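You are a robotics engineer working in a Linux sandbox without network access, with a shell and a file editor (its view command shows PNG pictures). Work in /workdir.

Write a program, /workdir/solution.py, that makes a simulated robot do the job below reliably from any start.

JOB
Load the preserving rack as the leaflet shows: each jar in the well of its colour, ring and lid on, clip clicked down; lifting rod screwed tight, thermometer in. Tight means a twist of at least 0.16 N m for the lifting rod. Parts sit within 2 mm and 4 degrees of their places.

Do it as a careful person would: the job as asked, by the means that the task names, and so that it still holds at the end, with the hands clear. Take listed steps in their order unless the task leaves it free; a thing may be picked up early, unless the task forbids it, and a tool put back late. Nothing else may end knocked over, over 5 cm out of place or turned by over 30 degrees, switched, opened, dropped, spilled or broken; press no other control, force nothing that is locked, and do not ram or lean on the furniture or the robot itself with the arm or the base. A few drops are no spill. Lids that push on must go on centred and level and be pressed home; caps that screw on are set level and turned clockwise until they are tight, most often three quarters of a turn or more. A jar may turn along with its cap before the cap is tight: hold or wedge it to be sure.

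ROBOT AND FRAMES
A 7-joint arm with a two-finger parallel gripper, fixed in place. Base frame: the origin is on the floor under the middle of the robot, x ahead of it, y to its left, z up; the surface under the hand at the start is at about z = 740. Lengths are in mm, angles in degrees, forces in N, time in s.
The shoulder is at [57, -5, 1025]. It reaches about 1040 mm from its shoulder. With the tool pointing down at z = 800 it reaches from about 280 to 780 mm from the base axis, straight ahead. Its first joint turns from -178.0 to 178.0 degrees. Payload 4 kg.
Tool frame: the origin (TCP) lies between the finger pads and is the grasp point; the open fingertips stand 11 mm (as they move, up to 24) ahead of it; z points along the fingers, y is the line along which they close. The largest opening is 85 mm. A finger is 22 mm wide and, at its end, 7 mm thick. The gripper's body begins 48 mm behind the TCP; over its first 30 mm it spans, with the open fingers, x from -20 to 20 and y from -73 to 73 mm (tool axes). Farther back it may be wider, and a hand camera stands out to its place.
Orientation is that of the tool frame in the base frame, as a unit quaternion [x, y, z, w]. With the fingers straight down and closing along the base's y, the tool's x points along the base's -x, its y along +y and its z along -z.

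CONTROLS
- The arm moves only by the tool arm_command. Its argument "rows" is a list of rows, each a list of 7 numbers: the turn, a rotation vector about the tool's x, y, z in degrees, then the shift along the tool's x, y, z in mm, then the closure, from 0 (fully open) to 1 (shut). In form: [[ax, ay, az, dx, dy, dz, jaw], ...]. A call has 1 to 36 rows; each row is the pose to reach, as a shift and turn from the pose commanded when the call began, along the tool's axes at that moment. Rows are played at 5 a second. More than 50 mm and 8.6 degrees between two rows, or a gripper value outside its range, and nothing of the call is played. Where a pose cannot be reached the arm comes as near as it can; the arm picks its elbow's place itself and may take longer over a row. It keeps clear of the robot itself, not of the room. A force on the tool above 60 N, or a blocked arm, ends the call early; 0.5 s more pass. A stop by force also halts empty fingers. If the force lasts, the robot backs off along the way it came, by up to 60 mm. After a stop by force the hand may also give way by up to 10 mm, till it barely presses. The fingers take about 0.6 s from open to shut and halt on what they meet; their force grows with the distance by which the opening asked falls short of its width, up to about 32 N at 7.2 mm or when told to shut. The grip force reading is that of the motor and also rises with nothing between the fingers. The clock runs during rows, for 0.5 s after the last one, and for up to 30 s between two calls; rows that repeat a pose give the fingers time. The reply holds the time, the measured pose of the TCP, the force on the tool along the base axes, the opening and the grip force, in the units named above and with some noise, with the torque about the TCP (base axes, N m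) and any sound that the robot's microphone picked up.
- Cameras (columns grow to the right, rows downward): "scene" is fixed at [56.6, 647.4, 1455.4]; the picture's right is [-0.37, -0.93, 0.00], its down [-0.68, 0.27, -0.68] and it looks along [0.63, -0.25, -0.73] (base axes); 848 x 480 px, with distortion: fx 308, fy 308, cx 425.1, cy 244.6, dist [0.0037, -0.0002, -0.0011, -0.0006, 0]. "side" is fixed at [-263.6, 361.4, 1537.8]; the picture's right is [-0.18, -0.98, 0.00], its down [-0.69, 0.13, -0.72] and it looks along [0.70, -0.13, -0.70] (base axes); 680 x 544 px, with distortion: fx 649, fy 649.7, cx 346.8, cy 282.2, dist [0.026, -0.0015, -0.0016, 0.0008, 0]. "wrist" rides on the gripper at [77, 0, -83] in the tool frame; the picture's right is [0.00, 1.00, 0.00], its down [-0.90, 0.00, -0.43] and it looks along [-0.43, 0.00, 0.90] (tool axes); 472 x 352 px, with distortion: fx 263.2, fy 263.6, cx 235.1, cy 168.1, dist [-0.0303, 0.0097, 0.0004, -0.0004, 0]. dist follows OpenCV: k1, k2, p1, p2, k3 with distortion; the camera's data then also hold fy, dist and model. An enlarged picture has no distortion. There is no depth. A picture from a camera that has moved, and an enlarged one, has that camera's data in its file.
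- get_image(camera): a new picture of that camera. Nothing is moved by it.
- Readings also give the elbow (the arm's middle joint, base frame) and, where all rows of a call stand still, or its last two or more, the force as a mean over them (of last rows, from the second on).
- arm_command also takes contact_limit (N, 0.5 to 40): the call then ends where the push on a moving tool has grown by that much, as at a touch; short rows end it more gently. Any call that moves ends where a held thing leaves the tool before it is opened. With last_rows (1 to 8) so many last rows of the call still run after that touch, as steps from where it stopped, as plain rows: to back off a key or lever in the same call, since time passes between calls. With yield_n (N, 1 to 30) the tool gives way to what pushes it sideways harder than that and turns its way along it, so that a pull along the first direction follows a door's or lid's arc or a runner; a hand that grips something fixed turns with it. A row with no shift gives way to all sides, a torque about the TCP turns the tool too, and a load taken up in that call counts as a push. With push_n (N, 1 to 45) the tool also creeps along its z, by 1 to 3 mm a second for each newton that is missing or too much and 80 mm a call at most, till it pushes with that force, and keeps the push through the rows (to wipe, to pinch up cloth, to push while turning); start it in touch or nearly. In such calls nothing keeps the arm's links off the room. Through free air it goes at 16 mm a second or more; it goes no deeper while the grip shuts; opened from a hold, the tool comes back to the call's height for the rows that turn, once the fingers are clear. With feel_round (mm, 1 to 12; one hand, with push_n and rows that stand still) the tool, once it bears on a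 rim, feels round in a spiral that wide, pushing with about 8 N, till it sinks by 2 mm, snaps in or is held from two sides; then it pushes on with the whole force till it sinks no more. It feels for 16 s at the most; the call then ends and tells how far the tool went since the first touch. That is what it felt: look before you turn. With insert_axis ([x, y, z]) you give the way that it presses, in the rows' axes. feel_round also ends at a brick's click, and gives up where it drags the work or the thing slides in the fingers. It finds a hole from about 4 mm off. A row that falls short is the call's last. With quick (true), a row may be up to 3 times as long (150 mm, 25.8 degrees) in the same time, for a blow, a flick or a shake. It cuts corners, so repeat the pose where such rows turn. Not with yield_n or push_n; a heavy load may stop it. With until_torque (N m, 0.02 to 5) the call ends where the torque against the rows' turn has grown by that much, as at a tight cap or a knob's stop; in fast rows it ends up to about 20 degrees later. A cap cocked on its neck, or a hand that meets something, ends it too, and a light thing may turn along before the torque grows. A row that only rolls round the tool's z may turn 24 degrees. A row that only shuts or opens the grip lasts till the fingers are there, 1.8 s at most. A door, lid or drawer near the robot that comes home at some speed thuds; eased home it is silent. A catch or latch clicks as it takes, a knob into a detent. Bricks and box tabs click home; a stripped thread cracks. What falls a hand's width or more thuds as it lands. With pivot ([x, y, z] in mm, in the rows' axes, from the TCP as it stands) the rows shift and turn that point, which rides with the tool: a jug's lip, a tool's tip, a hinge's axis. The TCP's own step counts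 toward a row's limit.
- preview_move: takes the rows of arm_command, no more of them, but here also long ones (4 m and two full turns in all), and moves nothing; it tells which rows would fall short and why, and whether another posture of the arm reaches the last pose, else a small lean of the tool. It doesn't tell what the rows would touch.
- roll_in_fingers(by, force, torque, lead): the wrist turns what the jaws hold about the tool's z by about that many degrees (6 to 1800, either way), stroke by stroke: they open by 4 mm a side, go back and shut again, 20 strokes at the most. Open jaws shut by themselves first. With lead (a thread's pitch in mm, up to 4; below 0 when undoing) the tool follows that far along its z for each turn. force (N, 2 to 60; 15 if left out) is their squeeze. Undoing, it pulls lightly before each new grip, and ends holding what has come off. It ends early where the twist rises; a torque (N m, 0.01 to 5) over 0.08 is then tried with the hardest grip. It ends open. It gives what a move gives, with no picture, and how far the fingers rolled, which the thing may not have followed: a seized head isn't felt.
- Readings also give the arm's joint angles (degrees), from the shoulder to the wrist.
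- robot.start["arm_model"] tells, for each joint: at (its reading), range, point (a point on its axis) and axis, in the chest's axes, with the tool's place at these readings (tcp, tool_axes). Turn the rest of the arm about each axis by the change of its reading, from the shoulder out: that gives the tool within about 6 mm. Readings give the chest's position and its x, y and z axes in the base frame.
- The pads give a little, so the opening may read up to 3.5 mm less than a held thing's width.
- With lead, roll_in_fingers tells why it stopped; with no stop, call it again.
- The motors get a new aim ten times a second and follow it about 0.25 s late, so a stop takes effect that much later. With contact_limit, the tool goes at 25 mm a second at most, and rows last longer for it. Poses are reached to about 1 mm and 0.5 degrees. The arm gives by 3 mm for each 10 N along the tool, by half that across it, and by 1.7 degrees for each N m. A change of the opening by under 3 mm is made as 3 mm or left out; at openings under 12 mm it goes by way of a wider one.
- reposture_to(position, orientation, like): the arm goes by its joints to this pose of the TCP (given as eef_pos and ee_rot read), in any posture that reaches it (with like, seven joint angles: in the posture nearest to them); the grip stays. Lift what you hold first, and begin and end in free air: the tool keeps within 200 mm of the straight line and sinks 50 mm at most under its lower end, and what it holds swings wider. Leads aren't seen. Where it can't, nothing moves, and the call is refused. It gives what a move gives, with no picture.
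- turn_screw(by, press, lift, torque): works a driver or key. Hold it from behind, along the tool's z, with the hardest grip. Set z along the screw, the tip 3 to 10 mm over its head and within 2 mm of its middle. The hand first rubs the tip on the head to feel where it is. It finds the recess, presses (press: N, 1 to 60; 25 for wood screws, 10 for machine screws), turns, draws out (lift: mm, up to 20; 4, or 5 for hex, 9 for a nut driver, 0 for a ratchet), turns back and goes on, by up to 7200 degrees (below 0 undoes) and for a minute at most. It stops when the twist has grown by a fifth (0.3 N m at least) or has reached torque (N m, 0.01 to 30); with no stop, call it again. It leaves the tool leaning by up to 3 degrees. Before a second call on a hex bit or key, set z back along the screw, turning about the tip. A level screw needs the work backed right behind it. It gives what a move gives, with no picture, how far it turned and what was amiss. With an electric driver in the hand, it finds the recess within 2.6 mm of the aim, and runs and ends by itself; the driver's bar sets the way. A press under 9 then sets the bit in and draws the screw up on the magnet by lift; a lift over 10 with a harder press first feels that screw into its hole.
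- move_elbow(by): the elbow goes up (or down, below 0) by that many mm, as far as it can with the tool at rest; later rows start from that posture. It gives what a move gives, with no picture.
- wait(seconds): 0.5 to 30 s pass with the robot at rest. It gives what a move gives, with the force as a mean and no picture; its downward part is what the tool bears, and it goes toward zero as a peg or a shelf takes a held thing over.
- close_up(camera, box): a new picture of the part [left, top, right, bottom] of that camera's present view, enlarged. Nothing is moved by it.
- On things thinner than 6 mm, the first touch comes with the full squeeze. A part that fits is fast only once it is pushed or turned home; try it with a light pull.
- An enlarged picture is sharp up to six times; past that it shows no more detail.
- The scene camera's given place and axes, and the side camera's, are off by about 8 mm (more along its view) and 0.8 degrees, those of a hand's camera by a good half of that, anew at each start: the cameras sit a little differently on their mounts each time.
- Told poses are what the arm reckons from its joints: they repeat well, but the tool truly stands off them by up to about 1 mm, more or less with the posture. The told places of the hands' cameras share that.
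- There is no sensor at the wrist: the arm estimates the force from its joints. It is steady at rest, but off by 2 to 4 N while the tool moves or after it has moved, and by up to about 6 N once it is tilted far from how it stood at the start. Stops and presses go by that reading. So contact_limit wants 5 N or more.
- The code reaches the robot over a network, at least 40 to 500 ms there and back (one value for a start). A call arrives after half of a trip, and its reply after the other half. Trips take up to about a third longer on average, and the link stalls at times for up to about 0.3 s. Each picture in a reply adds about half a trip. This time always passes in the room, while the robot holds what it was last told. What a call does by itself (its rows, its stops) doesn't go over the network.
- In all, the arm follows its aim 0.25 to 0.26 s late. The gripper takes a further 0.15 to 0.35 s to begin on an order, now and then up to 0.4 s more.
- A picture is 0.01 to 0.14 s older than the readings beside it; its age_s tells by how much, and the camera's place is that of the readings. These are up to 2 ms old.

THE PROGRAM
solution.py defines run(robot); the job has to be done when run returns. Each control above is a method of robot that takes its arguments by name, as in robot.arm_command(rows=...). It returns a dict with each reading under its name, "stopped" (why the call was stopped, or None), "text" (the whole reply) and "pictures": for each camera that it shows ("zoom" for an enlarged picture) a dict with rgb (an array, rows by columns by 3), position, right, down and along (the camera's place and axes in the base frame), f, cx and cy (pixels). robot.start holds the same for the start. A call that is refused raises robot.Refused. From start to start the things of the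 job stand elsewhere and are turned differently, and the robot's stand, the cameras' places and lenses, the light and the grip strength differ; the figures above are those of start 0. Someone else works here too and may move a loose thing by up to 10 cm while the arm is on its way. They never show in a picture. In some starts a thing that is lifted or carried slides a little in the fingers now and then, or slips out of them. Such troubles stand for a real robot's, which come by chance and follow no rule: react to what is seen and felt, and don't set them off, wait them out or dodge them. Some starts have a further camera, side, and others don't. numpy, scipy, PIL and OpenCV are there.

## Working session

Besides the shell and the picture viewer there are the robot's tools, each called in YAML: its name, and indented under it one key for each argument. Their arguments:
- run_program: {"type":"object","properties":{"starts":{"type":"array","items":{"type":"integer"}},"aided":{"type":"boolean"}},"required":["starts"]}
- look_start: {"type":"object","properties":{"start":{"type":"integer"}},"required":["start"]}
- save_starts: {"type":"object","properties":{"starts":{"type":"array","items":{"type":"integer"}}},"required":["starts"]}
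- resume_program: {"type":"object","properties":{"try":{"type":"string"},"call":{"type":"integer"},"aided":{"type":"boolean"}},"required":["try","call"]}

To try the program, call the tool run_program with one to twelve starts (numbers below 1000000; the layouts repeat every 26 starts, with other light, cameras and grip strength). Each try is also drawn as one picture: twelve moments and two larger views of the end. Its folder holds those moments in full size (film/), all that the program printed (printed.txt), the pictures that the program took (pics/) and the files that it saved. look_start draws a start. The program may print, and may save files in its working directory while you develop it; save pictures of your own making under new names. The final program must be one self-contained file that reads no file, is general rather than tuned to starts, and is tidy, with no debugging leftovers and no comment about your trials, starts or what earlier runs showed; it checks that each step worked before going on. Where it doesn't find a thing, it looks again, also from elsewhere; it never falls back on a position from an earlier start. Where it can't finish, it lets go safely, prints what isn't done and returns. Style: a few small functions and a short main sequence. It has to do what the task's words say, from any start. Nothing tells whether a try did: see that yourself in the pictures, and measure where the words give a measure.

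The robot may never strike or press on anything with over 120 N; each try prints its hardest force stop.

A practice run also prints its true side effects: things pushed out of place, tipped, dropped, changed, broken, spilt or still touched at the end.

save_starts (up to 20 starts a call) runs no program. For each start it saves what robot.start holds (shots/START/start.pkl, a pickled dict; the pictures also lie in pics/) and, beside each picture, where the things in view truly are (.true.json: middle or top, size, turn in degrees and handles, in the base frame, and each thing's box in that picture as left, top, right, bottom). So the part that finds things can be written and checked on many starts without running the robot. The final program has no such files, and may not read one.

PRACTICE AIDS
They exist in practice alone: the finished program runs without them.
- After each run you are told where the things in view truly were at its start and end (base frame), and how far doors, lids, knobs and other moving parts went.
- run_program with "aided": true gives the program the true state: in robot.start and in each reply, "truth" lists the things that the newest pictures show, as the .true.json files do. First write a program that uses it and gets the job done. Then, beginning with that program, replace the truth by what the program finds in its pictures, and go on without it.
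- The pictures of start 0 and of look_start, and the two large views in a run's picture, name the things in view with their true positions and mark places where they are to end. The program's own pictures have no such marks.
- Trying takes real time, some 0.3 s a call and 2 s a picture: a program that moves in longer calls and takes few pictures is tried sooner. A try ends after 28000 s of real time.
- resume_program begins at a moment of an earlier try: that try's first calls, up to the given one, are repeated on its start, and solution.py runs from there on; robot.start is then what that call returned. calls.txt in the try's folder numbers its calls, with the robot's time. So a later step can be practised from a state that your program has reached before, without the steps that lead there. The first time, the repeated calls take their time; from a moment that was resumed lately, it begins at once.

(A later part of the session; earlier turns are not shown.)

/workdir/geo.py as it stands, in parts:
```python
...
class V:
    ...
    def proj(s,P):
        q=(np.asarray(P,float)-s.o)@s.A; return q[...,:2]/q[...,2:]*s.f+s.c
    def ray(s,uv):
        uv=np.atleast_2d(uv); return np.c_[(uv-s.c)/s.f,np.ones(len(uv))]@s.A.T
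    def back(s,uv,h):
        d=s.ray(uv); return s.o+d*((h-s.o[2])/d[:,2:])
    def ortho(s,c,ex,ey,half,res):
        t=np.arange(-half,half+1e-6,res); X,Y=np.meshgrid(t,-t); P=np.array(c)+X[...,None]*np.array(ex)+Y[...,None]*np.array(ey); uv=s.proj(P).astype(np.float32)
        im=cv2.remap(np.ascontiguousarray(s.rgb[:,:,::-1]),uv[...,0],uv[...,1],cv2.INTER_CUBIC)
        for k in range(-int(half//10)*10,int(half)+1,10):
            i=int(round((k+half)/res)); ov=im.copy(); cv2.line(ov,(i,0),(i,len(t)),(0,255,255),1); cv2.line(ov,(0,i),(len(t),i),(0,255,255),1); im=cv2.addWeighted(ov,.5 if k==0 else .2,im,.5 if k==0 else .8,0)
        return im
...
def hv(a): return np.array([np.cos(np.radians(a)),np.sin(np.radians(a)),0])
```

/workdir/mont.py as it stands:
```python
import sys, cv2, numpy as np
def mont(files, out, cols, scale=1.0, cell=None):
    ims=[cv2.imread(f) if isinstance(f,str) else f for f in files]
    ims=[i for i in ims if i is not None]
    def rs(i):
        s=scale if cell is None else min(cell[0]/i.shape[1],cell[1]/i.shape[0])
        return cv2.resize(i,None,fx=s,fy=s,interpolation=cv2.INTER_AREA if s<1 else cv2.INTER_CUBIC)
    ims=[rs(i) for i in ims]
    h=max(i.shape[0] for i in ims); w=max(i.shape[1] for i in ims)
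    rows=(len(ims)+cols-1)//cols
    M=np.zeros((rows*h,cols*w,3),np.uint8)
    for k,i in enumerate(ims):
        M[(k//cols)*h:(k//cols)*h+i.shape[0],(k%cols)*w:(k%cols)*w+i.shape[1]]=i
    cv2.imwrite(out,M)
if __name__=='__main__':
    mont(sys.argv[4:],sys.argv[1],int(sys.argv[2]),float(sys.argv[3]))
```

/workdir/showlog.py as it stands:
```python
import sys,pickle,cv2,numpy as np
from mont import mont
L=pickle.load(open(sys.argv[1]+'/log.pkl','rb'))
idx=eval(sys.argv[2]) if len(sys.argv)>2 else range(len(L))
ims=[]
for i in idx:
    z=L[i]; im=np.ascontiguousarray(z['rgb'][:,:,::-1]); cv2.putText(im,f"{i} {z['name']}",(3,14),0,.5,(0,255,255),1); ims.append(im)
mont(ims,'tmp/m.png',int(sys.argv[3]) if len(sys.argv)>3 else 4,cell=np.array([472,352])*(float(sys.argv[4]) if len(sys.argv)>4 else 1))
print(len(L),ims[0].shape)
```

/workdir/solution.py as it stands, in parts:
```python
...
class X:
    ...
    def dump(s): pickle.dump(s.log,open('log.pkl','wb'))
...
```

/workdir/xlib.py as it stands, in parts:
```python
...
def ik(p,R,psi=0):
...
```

View /workdir/tmp/m.png

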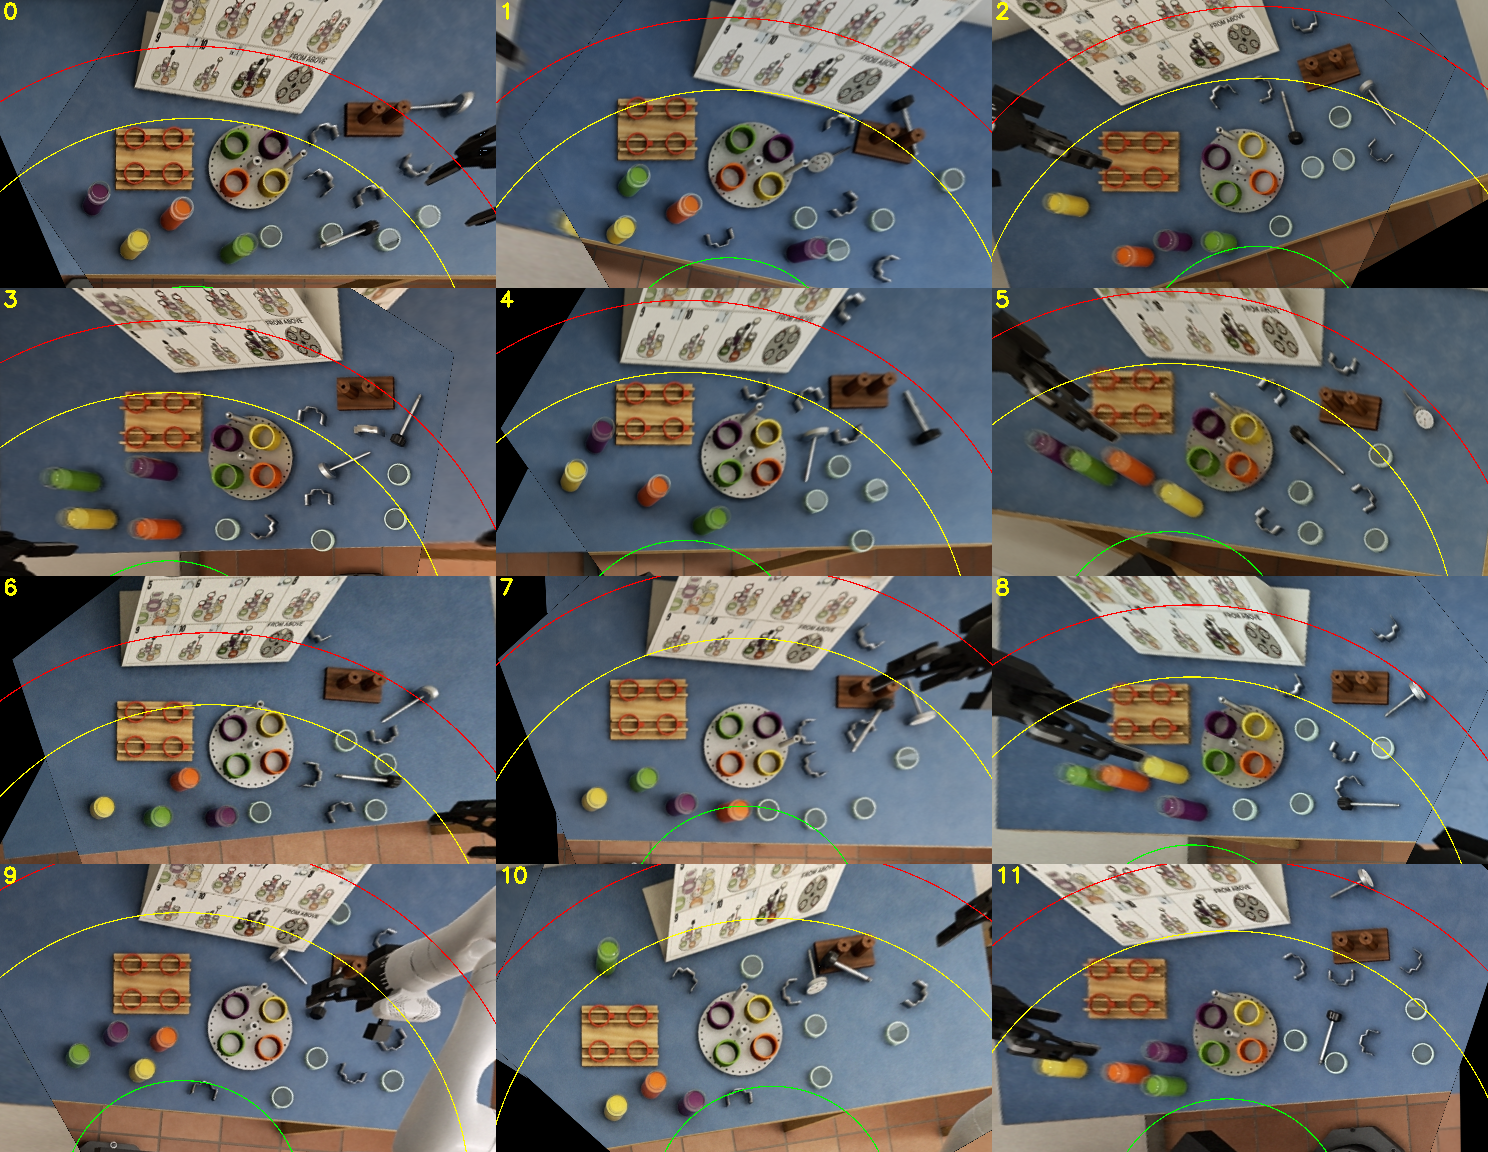

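View /workdir/tmp/m2.png

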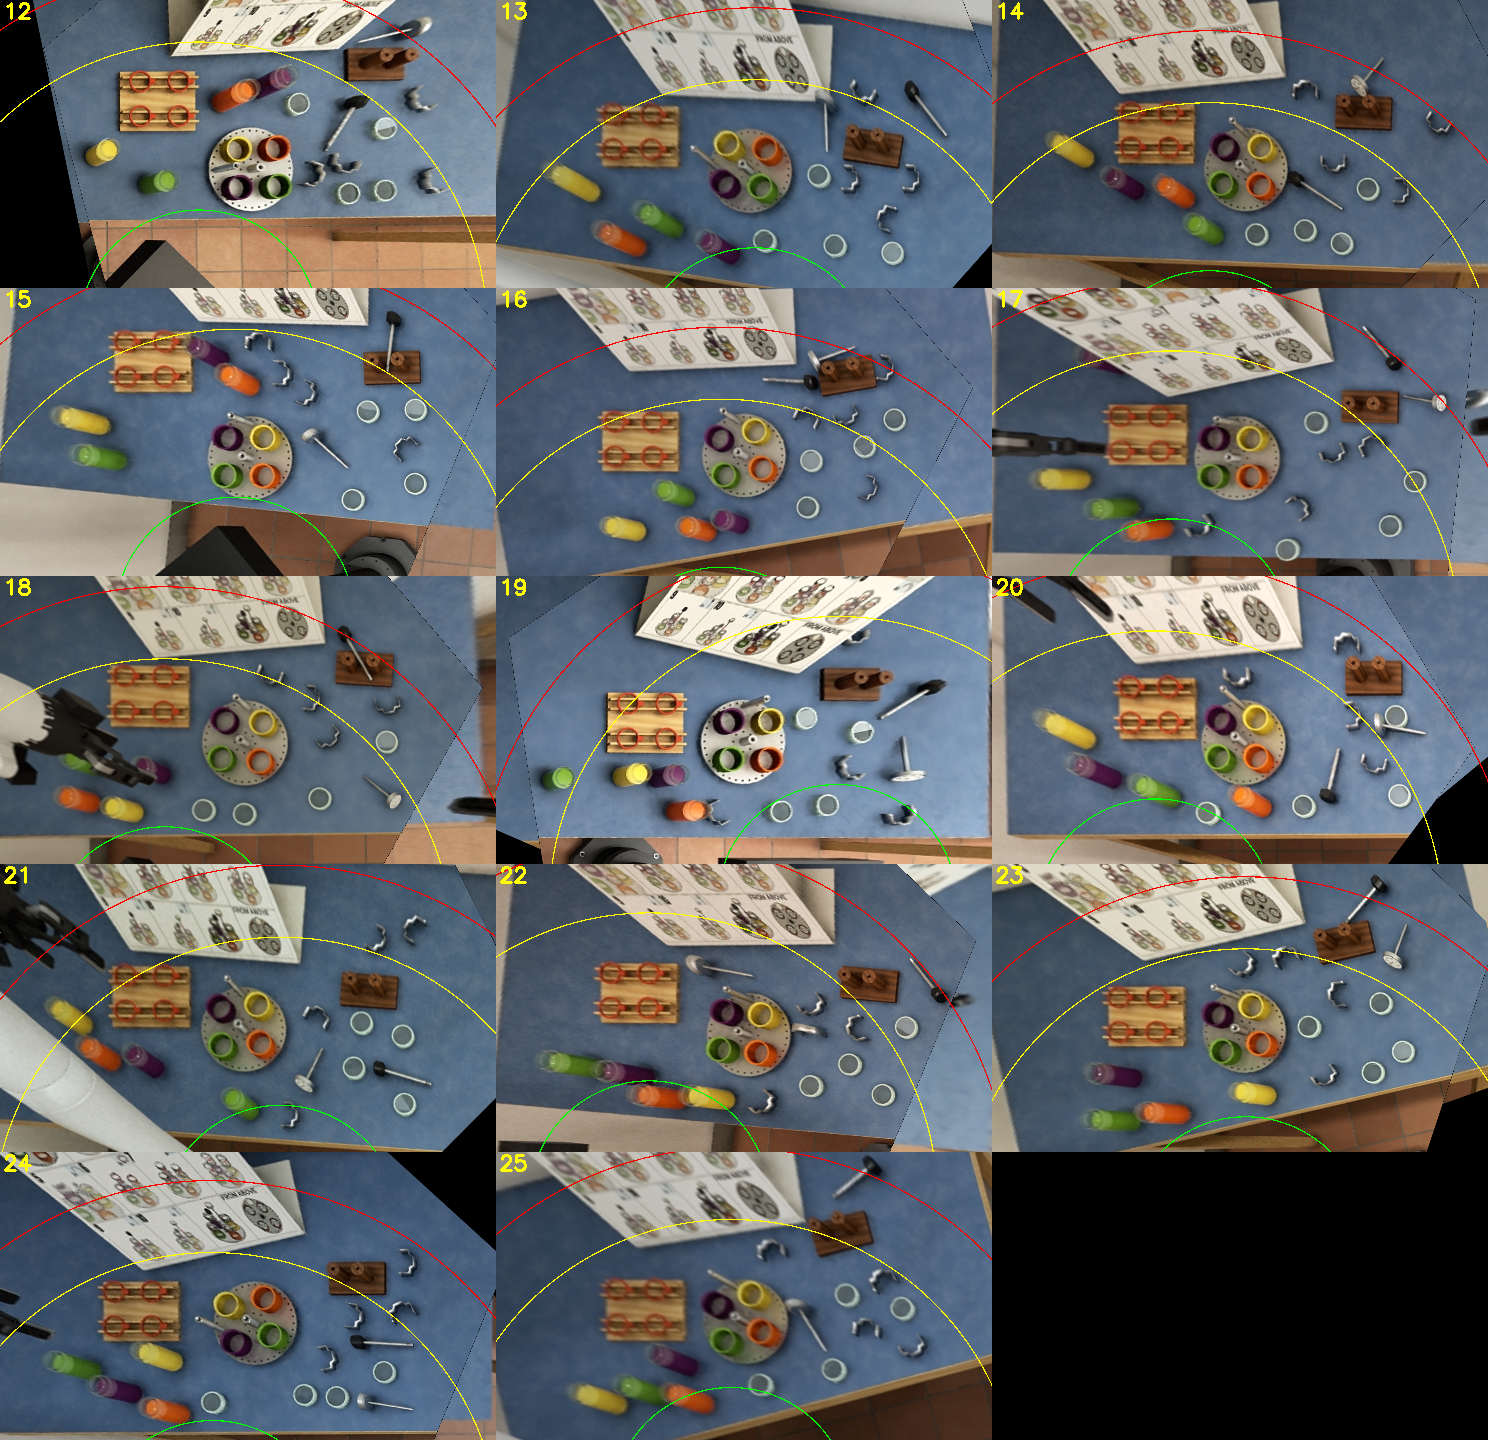

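```bash
cd /workdir; python mont.py tmp/m.png 3 0.75 shots/{3,17,19,13,4,6}/pics/000_side.png; python - <<'E'
import pickle,numpy as np
for s in range(26):
    d=pickle.load(open(f'/workdir/shots/{s}/start.pkl','rb')); print(s,d['eef_pos'],d['ee_rot'],d['joint angles'],list(d['pictures']), np.round(d['arm_model']['joints'][0]['point']) if 'joints' in d['arm_model'] else '')
print(str(d['arm_model'])[:600])
E
```

```text
0 [466.7, 71.8, 1038.8] [0.0, 1.0, 0.0, 0.0] [-31.4, 26.4, -62.5, 88.7, 23.7, 79.3, 146.9] ['scene', 'wrist', 'side'] 
1 [420.2, -86.2, 1086.8] [0.0, 1.0, 0.0, 0.0] [16.8, 8.5, 36.2, 91.1, -5.1, 82.0, -160.2] ['scene', 'wrist', 'side'] 
2 [391.0, 345.7, 1015.7] [0.0, 1.0, 0.0, 0.0] [41.1, 24.9, -7.7, 80.4, 3.4, 74.9, 131.0] ['scene', 'wrist', 'side'] 
3 [458.2, 38.9, 1030.9] [0.0, 1.0, 0.0, 0.0] [-38.2, 25.4, -64.1, 92.1, 23.3, 77.3, 151.1] ['scene', 'wrist', 'side'] 
4 [532.9, -106.6, 1021.0] [0.0, 1.0, 0.0, 0.001] [13.3, 28.6, 42.8, 79.7, -19.4, 79.0, -150.4] ['scene', 'wrist', 'side'] 
5 [453.2, 70.6, 1050.5] [0.0, 1.0, 0.0, 0.001] [-32.1, 22.7, -60.6, 89.5, 20.0, 79.4, 149.7] ['scene', 'wrist', 'side'] 
6 [543.2, 13.5, 989.5] [0.0, 1.0, 0.0, 0.0] [-28.6, 35.9, -52.7, 81.6, 28.6, 76.6, 154.6] ['scene', 'wrist', 'side'] 
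7 [543.0, -95.7, 986.3] [0.0, 1.0, 0.0, 0.0] [15.0, 31.6, 43.6, 82.5, -22.0, 74.7, -149.8] ['scene', 'wrist', 'side'] 
8 [504.4, 203.1, 984.2] [-0.001, 1.0, 0.0, 0.001] [1.0, 32.5, -39.2, 81.5, 20.8, 73.2, 138.3] ['scene', 'wrist', 'side'] 
9 [445.9, -111.8, 1068.3] [-0.001, 1.0, 0.0, 0.0] [-0.3, 12.8, 20.6, 88.4, -4.5, 79.7, -158.7] ['scene', 'wrist', 'side'] 
10 [486.5, -242.3, 1022.2] [0.0, 1.0, -0.001, 0.0] [-7.9, 28.1, 35.7, 78.1, -16.3, 78.8, -136.4] ['scene', 'wrist', 'side'] 
11 [344.1, 309.0, 984.9] [0.0, 1.0, 0.001, 0.0] [47.2, 18.4, 0.1, 95.9, -0.1, 65.6, 132.9] ['scene', 'wrist', 'side'] 
12 [457.5, -49.5, 1061.5] [0.003, 1.0, 0.001, 0.001] [120.0, -44.3, 79.7, 90.7, 43.8, 96.5, 141.8] ['scene', 'wrist', 'side'] 
13 [266.7, 374.6, 1068.7] [0.0, 1.0, 0.001, 0.0] [58.2, 16.3, -3.6, 83.0, 1.0, 80.6, 118.1] ['scene', 'wrist', 'side'] 
14 [188.5, 419.5, 1054.3] [0.0, 1.0, 0.0, 0.0] [74.1, 18.0, 1.8, 83.2, -0.6, 78.8, 107.8] ['scene', 'wrist', 'side'] 
15 [65.3, 454.9, 1042.2] [0.0, 1.0, 0.0, 0.0] [88.6, 20.6, -0.8, 81.8, 0.3, 77.6, 90.6] ['scene', 'wrist', 'side'] 
16 [191.4, 468.0, 987.2] [0.0, 1.0, 0.0, 0.0] [70.7, 27.0, -5.5, 82.4, 2.7, 70.8, 103.5] ['scene', 'wrist', 'side'] 
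17 [511.0, -184.7, 1015.5] [-0.001, 1.0, 0.0, 0.001] [1.4, 28.5, 38.9, 79.8, -17.9, 77.9, -142.1] ['scene', 'wrist', 'side'] 
18 [445.6, 113.0, 1029.4] [0.0, 1.0, 0.0, 0.0] [-26.5, 25.2, -62.6, 92.0, 22.9, 76.9, 140.8] ['scene', 'wrist', 'side'] 
19 [485.0, -2.8, 1041.6] [0.0, 1.0, 0.0, 0.001] [130.2, -47.2, 82.9, 89.3, 47.1, 95.7, 135.4] ['scene', 'wrist', 'side'] 
20 [501.5, -209.9, 997.4] [0.0, 1.0, -0.001, 0.001] [-2.6, 29.1, 37.1, 81.9, -17.6, 74.7, -139.2] ['scene', 'wrist', 'side'] 
21 [423.4, 179.5, 1051.3] [-0.001, 1.0, 0.0, 0.0] [-0.2, 17.0, -35.4, 88.8, 10.0, 77.4, 143.9] ['scene', 'wrist', 'side'] 
22 [184.3, -455.9, 992.9] [0.0, 1.0, -0.001, 0.0] [-73.1, 24.6, 2.7, 84.9, -1.2, 70.5, -104.0] ['scene', 'wrist', 'side'] 
23 [178.3, 411.2, 1076.9] [0.0, 1.0, 0.0, 0.0] [73.5, 16.1, -0.3, 81.8, 0.1, 82.2, 106.1] ['scene', 'wrist', 'side'] 
24 [340.2, 309.2, 1014.5] [0.0, 1.0, 0.0, 0.0] [45.7, 16.7, -2.6, 92.6, 0.8, 70.7, 131.6] ['scene', 'wrist', 'side'] 
25 [456.1, 53.2, 1077.1] [-0.001, 1.0, 0.0, -0.001] [-35.2, 22.3, -62.4, 85.3, 19.7, 84.3, 152.8] ['scene', 'wrist', 'side'] 
{'at': [-35.24, 22.34, -62.36, 85.34, 19.74, 84.27, 152.81], 'range': [[-175.0, 175.0], [-126.0, 126.0], [-175.0, 175.0], [2.0, 145.0], [-175.0, 175.0], [-117.0, 117.0], [-175.0, 175.0]], 'point': [[60.0, 0.0, -128.4], [56.9, -4.4, 0.0], [118.5, -55.7, 194.6], [181.3, -96.4, 391.3], [362.9, 4.2, 372.5], [456.5, 52.7, 361.9], [456.2, 52.9, 194.4]], 'axis': [[0.0, 0.0, 1.0], [0.577, 0.8167, 0.0], [-0.3104, 0.2193, -0.925], [-0.4016, 0.8517, 0.3367], [-0.884, -0.4566, 0.1006], [-0.4589, 0.8885, 0.0007], [0.001, -0.0003, 1.0]], 'slides': [False, False, False, False, False, False, False], 'tcp': [4
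```

View /workdir/tmp/m.png

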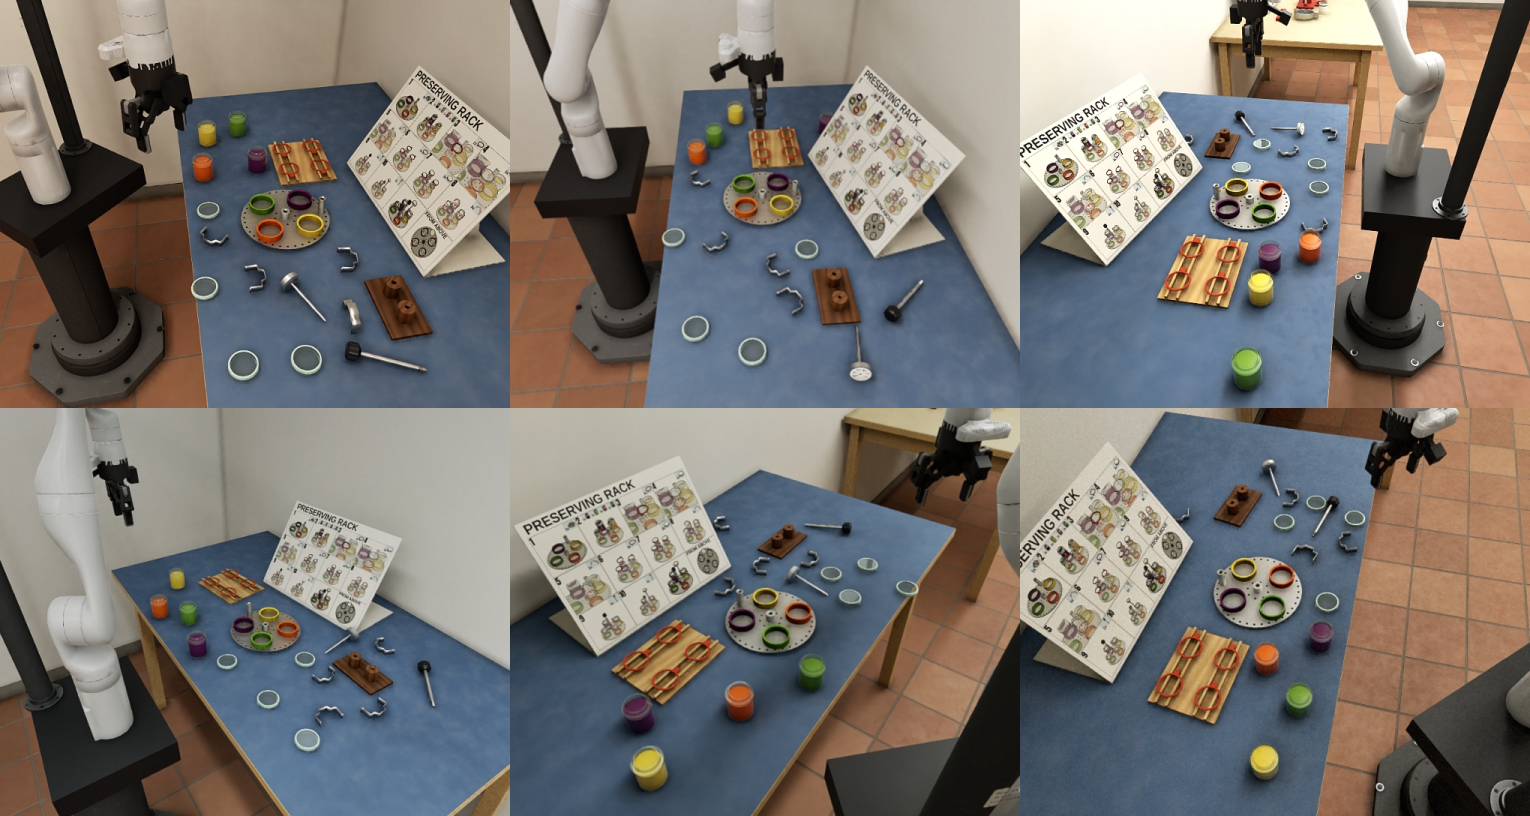

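```bash
cd /workdir; cat > g3.py <<'E'
from geo import *
from mont import mont
obs={17:[(868-510,66),(965-510,155),(877-510,258),(809-510,162),(944-510,240)],4:[(5,106),(171,48),(221,158),(87,248),(40,218)],13:[(297,93),(401,130),(361,226),(264,175),(392,210)]}
for s,uv in obs.items():
    z=pickle.load(open(f'shots/{s}/start.pkl','rb'))['pictures']['side']; v=V(z); uv=(np.array(uv)+.5)/.75-.5
    u=(uv-v.c)/v.f; r2=(u**2).sum(1,keepdims=True); uv=u/(1+z['dist'][0]*r2)*v.f+v.c
    def model(p):
        o=np.array([p[0],p[1],742]); b=hv(p[2]); l=hv(p[2]+90); up=b*p[4]+np.array([0,0,p[5]])
        return np.array([o+l*p[3]+up,o-l*p[3]+up,o-l*p[3],o+l*p[3]]),o,b,l
    r=least_squares(lambda p:(v.proj(model(p)[0])-uv[:4]).ravel(),[750,200,20,210,150,250]); _,o,b,l=model(r.x); q=v.back(uv[4],742)[0]-o
    print(s,r.x,np.abs(r.fun).max(),q@b,q@l)
L=pickle.load(open('runs/015_start0/log.pkl','rb')); c=np.load('tmp/cal0.npy'); W=[V(z,c) for z in L]
def tri(obs):
    A=np.zeros((3,3));b=np.zeros(3)
    for w,uv in obs:
        d=w.ray(np.array(uv,float))[0]; d/=np.linalg.norm(d); M=np.eye(3)-np.outer(d,d); A+=M; b+=M@w.o
    return np.linalg.solve(A,b)
p1=tri([(W[4],(173,104)),(W[5],(612-472,166)),(W[9],(1118-944,103))]); p2=tri([(W[4],(78,176)),(W[5],(595-472,288)),(W[9],(1004-944,155))]); print('pegs',p1,p2,np.linalg.norm(p1-p2))
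c1=tri([(W[4],(192,39)),(W[5],(563-472,112)),(W[9],(1147-944,79))]);c2=tri([(W[4],(277,134)),(W[5],(700-472,122)),(W[9],(1227-944,163))]); c3=tri([(W[4],(77,293)),(W[9],(976-944,300))]); print(c1,c2,c3,np.linalg.norm(c1-c2),np.linalg.norm(c3-c2),(c1+c3)/2,(p1+p2)/2)
t=tri([(W[6],(133,598-352)),(W[7],(643-472,632-352)),(W[8],(1062-944,556-352))]); h=tri([(W[6],(312,471-352)),(W[7],(749-472,454-352)),(W[8],(1275-944,497-352))]); print(t,h,np.linalg.norm(t-h))
a=(h-t)/np.linalg.norm(h-t); s=np.cross([0,0,1],a); s/=np.linalg.norm(s)
d=(t+a*60)-W[8].o; n=np.cross(a,d); n/=np.linalg.norm(n)
ims=[W[8].ortho(t+a*60,a,n,70,.25),W[4].ortho((p1+p2)/2,[1,0,0],[0,1,0],70,.25)]
mont(ims,'tmp/m.png',2)
E
python g3.py
```

```text
17 [ 718.3  -197.37   14.01  200.95  144.27  268.18] 2.0353863667327516 185.16478646443568 -200.3551158000595
4 [623.47 475.02  37.93 204.95 151.54 272.54] 4.224504044862783 155.10434443302833 229.04462781128854
13 [737.06 124.11   9.44 204.1  136.86 264.21] 2.2931085747651423 142.54865904084943 -224.52172504298696
pegs [902.66 164.59 778.72] [860.37 207.31 779.64] 60.11566413976575
[959.29 164.19 745.25] [902.24 108.88 745.05] [805.21 208.77 745.09] 79.4605117426055 139.26405126006378 [882.25 186.48 745.17] [881.51 185.95 779.18]
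[959.18 150.36 741.44] [1025.06   75.37  758.04] 101.19528484320738
```

View /workdir/tmp/m.png

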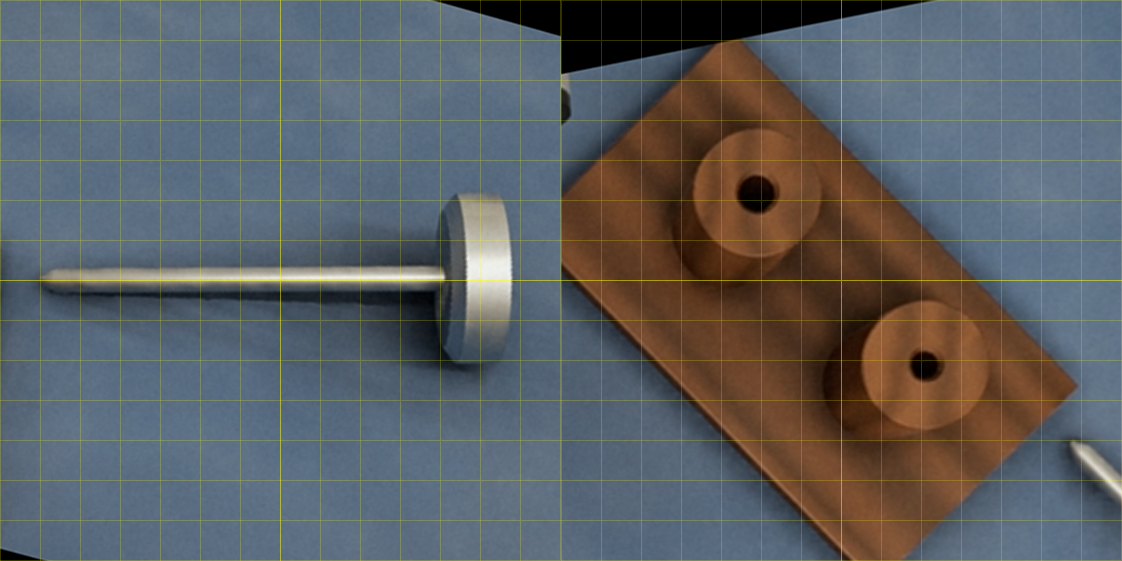

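```bash
cd /workdir; df -h . | tail -1; ls runs/015_start0 runs/015_start0/pics | head -40; cat runs/015_start0/pics/$(ls runs/015_start0/pics | grep zoom | grep -v true | grep json | head -1); du -sh runs/*|tail -3; head -5 runs/015_start0/calls.txt; cat shots/0/pics/000_wrist.json; python showlog.py runs/006_start0 "[0,4,6,7,8,10,11,12,15]" 3 1
```

```text
/dev/vda        252G  1.7G   80G   3% /
runs/015_start0:
calls.txt
film
film.png
log.pkl
log.txt
pics
printed.txt
solution.py

runs/015_start0/pics:
000_scene.json
000_scene.png
000_side.json
000_side.png
000_wrist.json
000_wrist.png
004_zoom.json
004_zoom.png
008_zoom.json
008_zoom.png
010_zoom.json
010_zoom.png
013_zoom.json
013_zoom.png
018_zoom.json
018_zoom.png
020_zoom.json
020_zoom.png
022_zoom.json
022_zoom.png
025_zoom.json
025_zoom.png
027_zoom.json
027_zoom.png
030_zoom.json
030_zoom.png
034_wrist.json
034_wrist.png
036_wrist.json
{"position": [-263.6, 361.4, 1537.8], "right": [-0.1806, -0.9836, 0.0], "down": [-0.6869, 0.1261, -0.7158], "along": [0.704, -0.1293, -0.6983], "f": 1850.5, "cx": 348.1, "cy": 508.6, "age_s": 0.042}14M	runs/013_start0
18M	runs/014_start0
17M	runs/015_start0
1 5.2 s reposture_to
2 6.8 s arm_command
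3 6.9 s close_up
4 12.2 s reposture_to
5 13.8 s arm_command
{"position": [390.2, 71.3, 1121.3], "right": [0.0009, 1.0, -0.0018], "down": [0.9025, -0.0001, 0.4308], "along": [0.4308, -0.002, -0.9025], "f": 263.2, "cx": 235.1, "cy": 168.1, "fy": 263.6, "dist": [-0.0303, 0.0097, 0.0004, -0.0004, 0], "model": "radial", "age_s": 0.036}16 (351, 472, 3)
```

View /workdir/tmp/m.png

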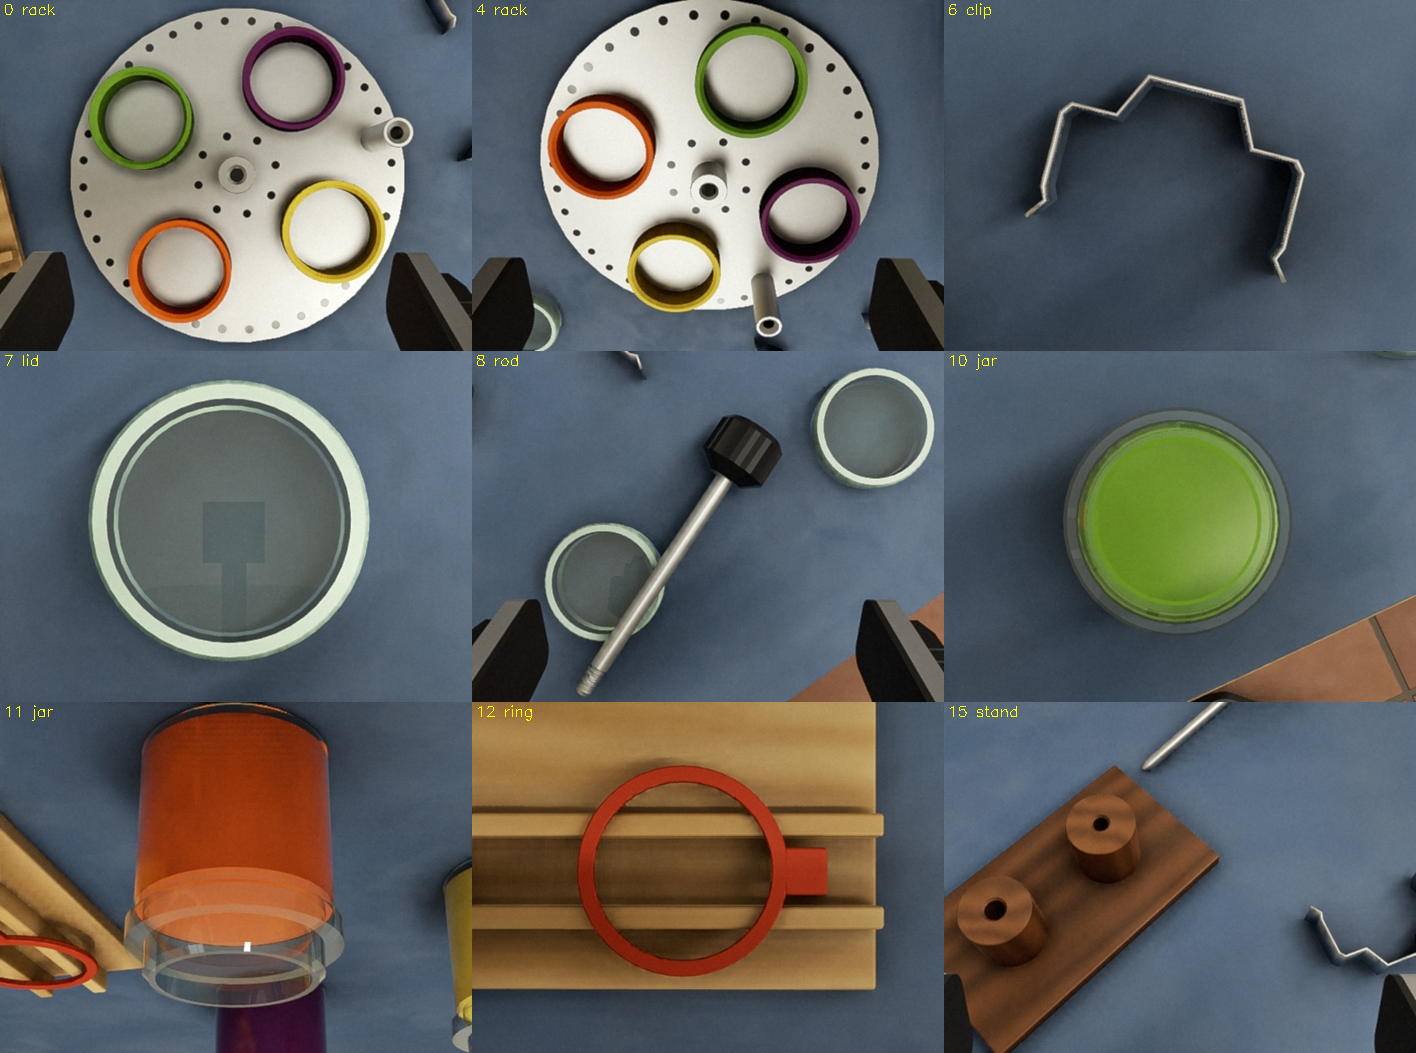

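```bash
mkdir -p /workdir/src && cd /workdir/src && cat > a_base.py <<'E'
"""Loads the preserving rack: jars, rings, lids, clips, lifting rod and thermometer.

Lengths are in mm and angles in degrees. A pose is a 4 x 4 matrix in the base frame.
"""
import itertools
from dataclasses import dataclass, field

import cv2
import numpy as np
from scipy.optimize import least_squares
from scipy.spatial.transform import Rotation

TABLE = 740.0
X, Y, Z = np.eye(3)


class Trouble(Exception):
    """A step did not work."""


# ---------------------------------------------------------------- geometry

def unit(v):
    return v / np.maximum(np.linalg.norm(v, axis=-1, keepdims=True), 1e-9)


def heading(angle):
    a = np.radians(angle)
    return np.stack([np.cos(a), np.sin(a), 0 * a], -1)


def bearing(v):
    return np.degrees(np.arctan2(v[1], v[0]))


def wrap(angle, period=360):
    return (angle + period / 2) % period - period / 2


def between(u, v):
    return np.degrees(np.arccos(np.clip(unit(u) @ unit(v), -1, 1)))


def apart(p, q):
    """Distance as seen from above."""
    return np.linalg.norm((p - q)[..., :2], axis=-1)


def shift(v):
    pose = np.eye(4)
    pose[:3, 3] = v
    return pose


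def turn(vector):
    pose = np.eye(4)
    pose[:3, :3] = Rotation.from_rotvec(np.array(vector, float), degrees=True).as_matrix()
    return pose


def turn_of(pose):
    return Rotation.from_matrix(pose[:3, :3]).as_rotvec(degrees=True)


def swing(u, v):
    """The least turn that takes direction u to direction v."""
    return turn(unit(np.cross(u, v)) * between(u, v))


def at(pose):
    return pose[:3, 3]


def carry(pose, points):
    return np.asarray(points, float) @ pose[:3, :3].T + at(pose)


def flat(place, angle=0.0):
    return shift(place) @ turn(Z * angle)


def about(point, rotation):
    return shift(point) @ rotation @ shift(-point)


inverse = np.linalg.inv
E
cat > b_arm.py <<'E'


# ---------------------------------------------------------------- the arm

SHOULDER = np.array([60.0, 0.0, 1025.0])
UPPER_ARM, FOREARM, HAND = 420.8, 314.4, 309.5
WIDE = 85.0
DOWN = turn(X * 180)


def tool(place, facing, tilt=0.0):
    """The hand pointing down, its camera toward `facing`, its fingers tilted that way."""
    return flat(place, facing) @ turn(-Y * tilt) @ DOWN


def radial(place):
    """Distance and bearing of a place from the shoulder."""
    return apart(place, SHOULDER), bearing(place - SHOULDER)


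def polar(distance, angle, height):
    return SHOULDER * [1, 1, 0] + distance * heading(angle) + Z * height


def wrist_angles(pose):
    """Joints 4 to 7 with the elbow up, or None where the pose is out of reach."""
    wrist = at(pose) - HAND * pose[:3, 2] - SHOULDER
    cosine = (wrist @ wrist - UPPER_ARM ** 2 - FOREARM ** 2) / (2 * UPPER_ARM * FOREARM)
    if not -0.79 < cosine < 0.975:
        return None
    elbow = np.arccos(cosine)
    pitch = (np.arctan2(np.hypot(*wrist[:2]), wrist[2]) + elbow
             - np.arctan2(UPPER_ARM * 0 + FOREARM * np.sin(elbow), UPPER_ARM + FOREARM * cosine))
    forearm = turn(Z * bearing(wrist)) @ turn(Y * np.degrees(pitch))
    m = forearm[:3, :3].T @ pose[:3, :3] @ np.diag([-1, -1, 1])
    q5, q6 = -bearing(m[:, 2]), between(m[:, 2], Z)
    q7 = -bearing(m[2] * [-1, 1, 1])
    if abs(q5) > 115:
        q5, q6, q7 = wrap(q5 + 180), -q6, wrap(q7 + 180)
    return (np.degrees(elbow), q5, q6, q7) if abs(q6) < 110 else None


def strain(pose):
    """How awkward a pose is for the arm: 0 is easy, infinite is out of reach."""
    angles = wrist_angles(pose)
    if angles is None:
        return np.inf
    q4, q5, q6, q7 = angles
    excess = [(28 - q4) / 12, (q4 - 130) / 15, (abs(q5) - 75) / 30, min(25 - q6, 40) / 15,
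              (q6 - 95) / 15, (abs(q7) - 125) / 25]
    return np.maximum(excess, 0).sum() + abs(q7) / 400


def fingertip(opening):
    """How far the fingertips stand ahead of the TCP."""
    return np.sqrt(57 ** 2 - max(opening / 2 - 6.3, 0) ** 2) - 32.8


def hand_boxes(opening):
    """Low and high corners of boxes round the half of the hand with y > 0, pads first."""
    t, h = fingertip(opening), opening / 2
    return np.array([
        [(-11, h, t - 6), (11, h + 7.5, t)], [(-11, h, t - 24), (11, h + 14, t - 6)],
        [(-14, h, t - 38), (14, h + 22, t - 24)], [(-20, h, t - 62), (20, h + 34, t - 38)],
        [(-20, 0, -105), (20, max(h + 34, 66), min(t - 62, -48))], [(-38, 0, -145), (38, 42, -82)],
        [(-46, 0, -360), (46, 46, -145)], [(-56, 0, -124), (-30, 18, -85)],
        [(38, 0, -130), (98, 16, -84)], [(30, 0, -169), (77, 46, -142)]], float)


def corners(boxes):
    picks = np.array(list(itertools.product((0, 1), repeat=3)))
    return boxes[:, picks, [0, 1, 2]]


def box_gap(points, boxes):
    gaps = np.maximum(boxes[:, 0] - points[:, None], points[:, None] - boxes[:, 1]).max(2)
    return gaps.min(initial=100.0)


def hand_gap(pose, opening, obstacles):
    """Room between the hand and the nearest of the obstacle points."""
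    local = carry(inverse(pose), obstacles)
    local[:, 1] = abs(local[:, 1])
    near = (abs(local[:, 0]) < 130) & (local[:, 1] < 110) & (local[:, 2] < 60)
    return box_gap(local[near], hand_boxes(opening))


def hand_bottom(pose, opening):
    points = corners(hand_boxes(opening)).reshape(-1, 3)
    return carry(pose, np.vstack([points, points * [1, -1, 1]]))[:, 2].min()


def to_polar(pose, roll_hint):
    """Distance, bearing, height, the fingers' lean and their roll, as seen from the shoulder."""
    distance, angle = radial(at(pose))
    local = turn(-Z * angle) @ pose
    lean = swing(-Z, local[:3, 2])
    roll = bearing((inverse(lean) @ local)[:3, 0])
    return np.array([distance, angle, pose[2, 3], *turn_of(lean)[:2],
                     roll_hint + wrap(roll - roll_hint)])


def from_polar(c):
    return flat(polar(*c[:3]), c[1]) @ turn([c[3], c[4], 0]) @ turn(Z * c[5]) @ DOWN


def sampled(waypoints, pace):
    """Poses along polar waypoints, at most `pace` times a row's limits apart."""
    poses = []
    for a, b in zip(waypoints, waypoints[1:]):
        d = abs(b - a)
        length = np.linalg.norm([d[0], np.radians(d[1]) * max(a[0], b[0]), d[2]])
        angle = np.hypot(np.hypot(d[3], d[4]), max(d[1], abs(b[1] - a[1] + b[5] - a[5])))
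        count = int(np.ceil(max(length / 45, angle / 7.2) / pace - 0.01))
        poses += [from_polar(a + (b - a) * (i + 1) / count) for i in range(count)]
    return poses or [from_polar(waypoints[-1])]


def routes(start, roll, goal, pace):
    """Ways to the goal, from the most direct to the highest."""
    a = to_polar(start, roll)
    goal_roll = wrist_angles(goal)[3]
    rolls = [goal_roll] + [goal_roll - np.sign(goal_roll) * 360] * (abs(goal_roll) > 160)
    for hint in sorted(rolls, key=lambda r: abs(r - roll)):
        b = to_polar(goal, hint)
        for level in TABLE + np.array([0, 130, 170, 220, 270, 330]):
            raised = [np.r_[c[:2], max(c[2], level), c[3:]] for c in (a, b)]
            drawn_in = [np.r_[min(c[0], 540), c[1:3], 0, 0, c[5]] for c in raised]
            for via in (raised, [raised[0], *drawn_in, raised[1]], drawn_in):
                yield sampled([a, *via, b], pace)


class Arm:
    """Moves the hand and keeps the latest readings."""

    def __init__(self, robot):
        self.robot = robot
        self.reading = robot.start
        self.opening = min(robot.start["width"], WIDE)
        self.load = None

    @property
    def pose(self):
        rotation = Rotation.from_quat(self.reading["ee_rot"]).as_rotvec(degrees=True)
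        return shift(self.reading["eef_pos"]) @ turn(rotation)

    @property
    def width(self):
        return self.reading["width"]

    def call(self, control, **arguments):
        self.reading = {**self.reading, **getattr(self.robot, control)(**arguments)}
        return self.reading

    def rows(self, start, poses):
        steps = [inverse(start) @ pose for pose in poses]
        return [[*map(float, turn_of(s)), *map(float, at(s)), 1 - self.opening / WIDE]
                for s in steps]

    def follow(self, poses, **limits):
        """Plays the poses; tells whether something stopped the arm."""
        start = self.pose
        for i in range(0, len(poses), 36):
            if self.call("arm_command", rows=self.rows(start, poses[i:i + 36]), **limits)["stopped"]:
                return True
            start = poses[i:i + 36][-1]
        return False

    def line(self, goal, step=20.0, **limits):
        start = self.pose
        change = inverse(start) @ goal
        count = int(max(np.linalg.norm(at(change)) / step, np.linalg.norm(turn_of(change)) / 6)) + 1
        return self.follow([start @ shift(at(change) * s) @ turn(turn_of(change) * s)
                            for s in np.arange(1, count + 1) / count], **limits)

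    def nudge(self, way, **limits):
        return self.line(shift(way) @ self.pose, **limits)

    def grip(self, opening):
        self.opening = float(np.clip(opening, 0, WIDE))
        self.follow([self.pose] * 4)

    def can_follow(self, poses):
        picks = np.unique(np.linspace(0, len(poses) - 1, 36).round().astype(int))
        rows = self.rows(self.pose, [poses[i] for i in picks])
        try:
            return "would fall short" not in self.robot.preview_move(rows=rows)["text"]
        except self.robot.Refused:
            return False

    def room(self, pose, obstacles):
        """Room round the hand and its load at a pose."""
        opening = max(self.opening, self.width)
        gap = min(hand_gap(pose, opening, obstacles), hand_bottom(pose, opening) - TABLE)
        if self.load:
            held, box = pose @ self.load.pose, self.load.bounds[None]
            gap = min(gap, box_gap(carry(inverse(held), obstacles), box),
                      carry(held, corners(box)[0])[:, 2].min() - TABLE)
        return gap

    def plan(self, goal, obstacles, then=()):
        """A free path to the goal from which the poses in `then` can be reached, or None."""
        if wrist_angles(goal) is None:
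            return None
        margin = min(22, self.room(self.pose, obstacles) - 2, self.room(goal, obstacles) - 2)
        previews = 0
        for path in routes(self.pose, self.reading["joint angles"][6], goal, 0.7 if self.load else 1):
            if all(map(wrist_angles, path[1:])) and all(self.room(p, obstacles) > margin for p in path):
                if self.can_follow([*path, *then]):
                    return path
                previews += 1
                if previews == 4:
                    break
        return None

    def straighten(self):
        """Brings the arm into its plain, elbow-up posture, high over the table."""
        angle = np.clip(radial(at(self.pose))[1], -80, 80)
        goal = tool(polar(450, angle, TABLE + 290), angle)
        q4, _, q6, _ = wrist_angles(goal)
        self.call("reposture_to", position=at(goal).tolist(),
                  orientation=Rotation.from_matrix(goal[:3, :3]).as_quat().tolist(),
                  like=[float(q) for q in (angle, 180 - q4 - q6, 0, q4, 0, q6, 0)])

    def travel(self, goal, obstacles, then=()):
        path = self.plan(goal, obstacles, then)
        if path is None:
            raise Trouble("no free way for the arm")
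        if self.follow(path):
            raise Trouble("the arm was stopped on its way")
E
sed -i 's/UPPER_ARM \* 0 + //' b_arm.py
cd /workdir; cat src/a_base.py src/b_arm.py > tmp/t.py; cd tmp; python - <<'E'
import sys; sys.path.insert(0,'..')
from t import *
import xlib
rng=np.random.default_rng(0)
for i in range(6):
    P=tool(polar(rng.uniform(350,700),rng.uniform(-60,60),800),rng.uniform(-180,180),rng.uniform(-45,45))
    print(np.round(wrist_angles(P) or 0), xlib.ik(at(P),P[:3,:3]).round() if xlib.ik(at(P),P[:3,:3]) is not None else None, np.abs(from_polar(to_polar(P,0))-P).max().round(6), to_polar(P,0).round())
for r in (700,715,720,725,730): print(r,wrist_angles(tool(polar(r,0,780),0)),wrist_angles(tool(polar(r,0,850),0)))
E
```

```text
[108. -90.  37. -37.] [-47.  47.  -0. 108. -90.  37. -37.] 0.0 [ 573.  -28.  800.   29.  -32. -138.]
[ 88.  11.  25. -23.] [ 52.  47.   0.  88.  11.  25. -23.] 0.0 [635.  50. 800.  -4. -20. -11.]
[48. 30. 96. 39.] [69. 70. -0. 48. 30. 96. 39.] 0.0 [540.  52. 800. -39.  21.  61.]
[85. 44. 34. 94.] [-45.  50.   0.  85.  44.  34.  94.] 0.0 [650. -56. 800. -19. -22. 139.]
[ 50.  -7.  70. -71.] [  2.  62.  -0.  50.  -7.  70. -71.] 0.0 [652.   5. 800.   7.   2. -77.]
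[117. -20.  37. 133.] [-55.  34.  -0. 117. -20.  37. 133.] 0.0 [360. -45. 800.  13.   4. 107.]
700 (np.float64(34.43217795323352), np.float64(7.24818942346822e-15), np.float64(75.48081106932612), np.float64(-4.919539662349509e-15)) (np.float64(28.664711166986926), np.float64(7.050039603790424e-15), np.float64(84.42643915837856), np.float64(-3.787113414898148e-15))
715 (np.float64(25.1751293979621), np.float64(7.109838903058175e-15), np.float64(80.71617747879814), np.float64(-4.184298846366175e-15)) (np.float64(16.732870182363065), np.float64(7.017927957589394e-15), np.float64(91.06777702485375), np.float64(-2.9065227239348647e-15))
720 (np.float64(21.23095564341073), np.float64(7.07016590765661e-15), np.float64(82.94986313059351), np.float64(-3.883987259460015e-15)) None
725 (np.float64(16.375675706732665), np.float64(7.0364866037330696e-15), np.float64(85.70320108475717), np.float64(-3.52260379187648e-15)) None
730 None None
```

```bash
cd /workdir; cat > src/x_collect.py <<'E'

import pickle
LENS = np.array([77.0, 0.0, -83.0])
SIGHT = 14.5
def viewing(target, distance, facing, slant=0.0):
    pose = tool(np.zeros(3), facing, slant + SIGHT)
    sight = heading(facing) * np.sin(np.radians(slant)) - Z * np.cos(np.radians(slant))
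    return shift(target - distance * sight - carry(pose, LENS)) @ pose
def out(*a): print(*a, file=open('log.txt', 'a'))
def run(robot):
    arm = Arm(robot); none = np.zeros((0, 3)); L = []; truth = {}
    w = robot.start['pictures']['wrist']
    def shot(name, box):
        r = robot.close_up(camera='wrist', box=[int(b) for b in box]); z = dict(r['pictures']['zoom'])
        z.update(name=name, tool=arm.pose, width=arm.width, truth=r.get('truth')); L.append(z)
    def go(goal):
        try: arm.travel(goal, none)
        except Trouble as e: out('TROUBLE', e, to_polar(goal, 0).round(), wrist_angles(goal)); return False
        out(to_polar(goal, 0).round(), 'err', (at(arm.pose) - at(goal)).round(1), turn_of(inverse(goal) @ arm.pose).round(1), arm.reading['joint angles'], np.round(wrist_angles(goal)))
        return True
    def around(c, rad):
        q = carry(inverse(arm.pose), c) - LENS; x, y, z = q[1], q @ [-.9025, 0, -.4308], q @ [-.4308, 0, .9025]
        u, v, h = w['cx'] + w['f'] * x / z, w['cy'] + w['f'] * y / z, w['f'] * rad / z
        return [max(0, u - h), max(0, v - h), min(472, u + h), min(352, v + h)]
    T = robot.start['truth']
    rack = np.array([t for t in T if 'rack' in t['name']][0]['centre'], float); rack[2] = 750
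    n = heading([t for t in T if t['name'].startswith('rubber')][0]['yaw']); l = np.cross(Z, n)
    arm.straighten(); out(arm.reading['joint angles'])
    azs = [-60, -20, 20, 60, 100]
    if radial(at(arm.pose))[1] > 20: azs = azs[::-1]
    for a in azs:
        if go(viewing(polar(660, a, TABLE), 455, a, 20)): shot('wide', [0, 0, 472, 352])
    r, a = radial(rack)
    for k, (d, f, s, off) in enumerate([(330, 0, 0, 0), (330, 0, 0, 150), (330, 0, 0, -150), (300, 90, 10, 0), (230, 130, -14.5, 0), (300, -90, 10, 0), (230, -130, -14.5, 0), (230, 0, -14.5, 0)]):
        if go(viewing(rack + heading(a + 90) * off, d, a + f, s)): shot('cal', around(rack, 112))
    flip = 1
    for r, step, slant in ((340, 32, -5), (570, 20, 0), (800, 15, 12)):
        flip = -flip
        for a in np.arange(-80, 110, step)[::flip]:
            p = polar(r, a, TABLE)
            if -680 < (p - rack) @ l < 640 and (p - rack) @ n > -330:
                if go(viewing(p, 410, a, slant)): shot('tile', [79, 0, 393, 234])
    for z in L: z['rgb'] = cv2.imencode('.png', z['rgb'])[1]
    pickle.dump(L, open('log.pkl', 'wb'))
E
cat src/a_base.py src/b_arm.py src/x_collect.py > solution.py
```

```text
(no output)
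```

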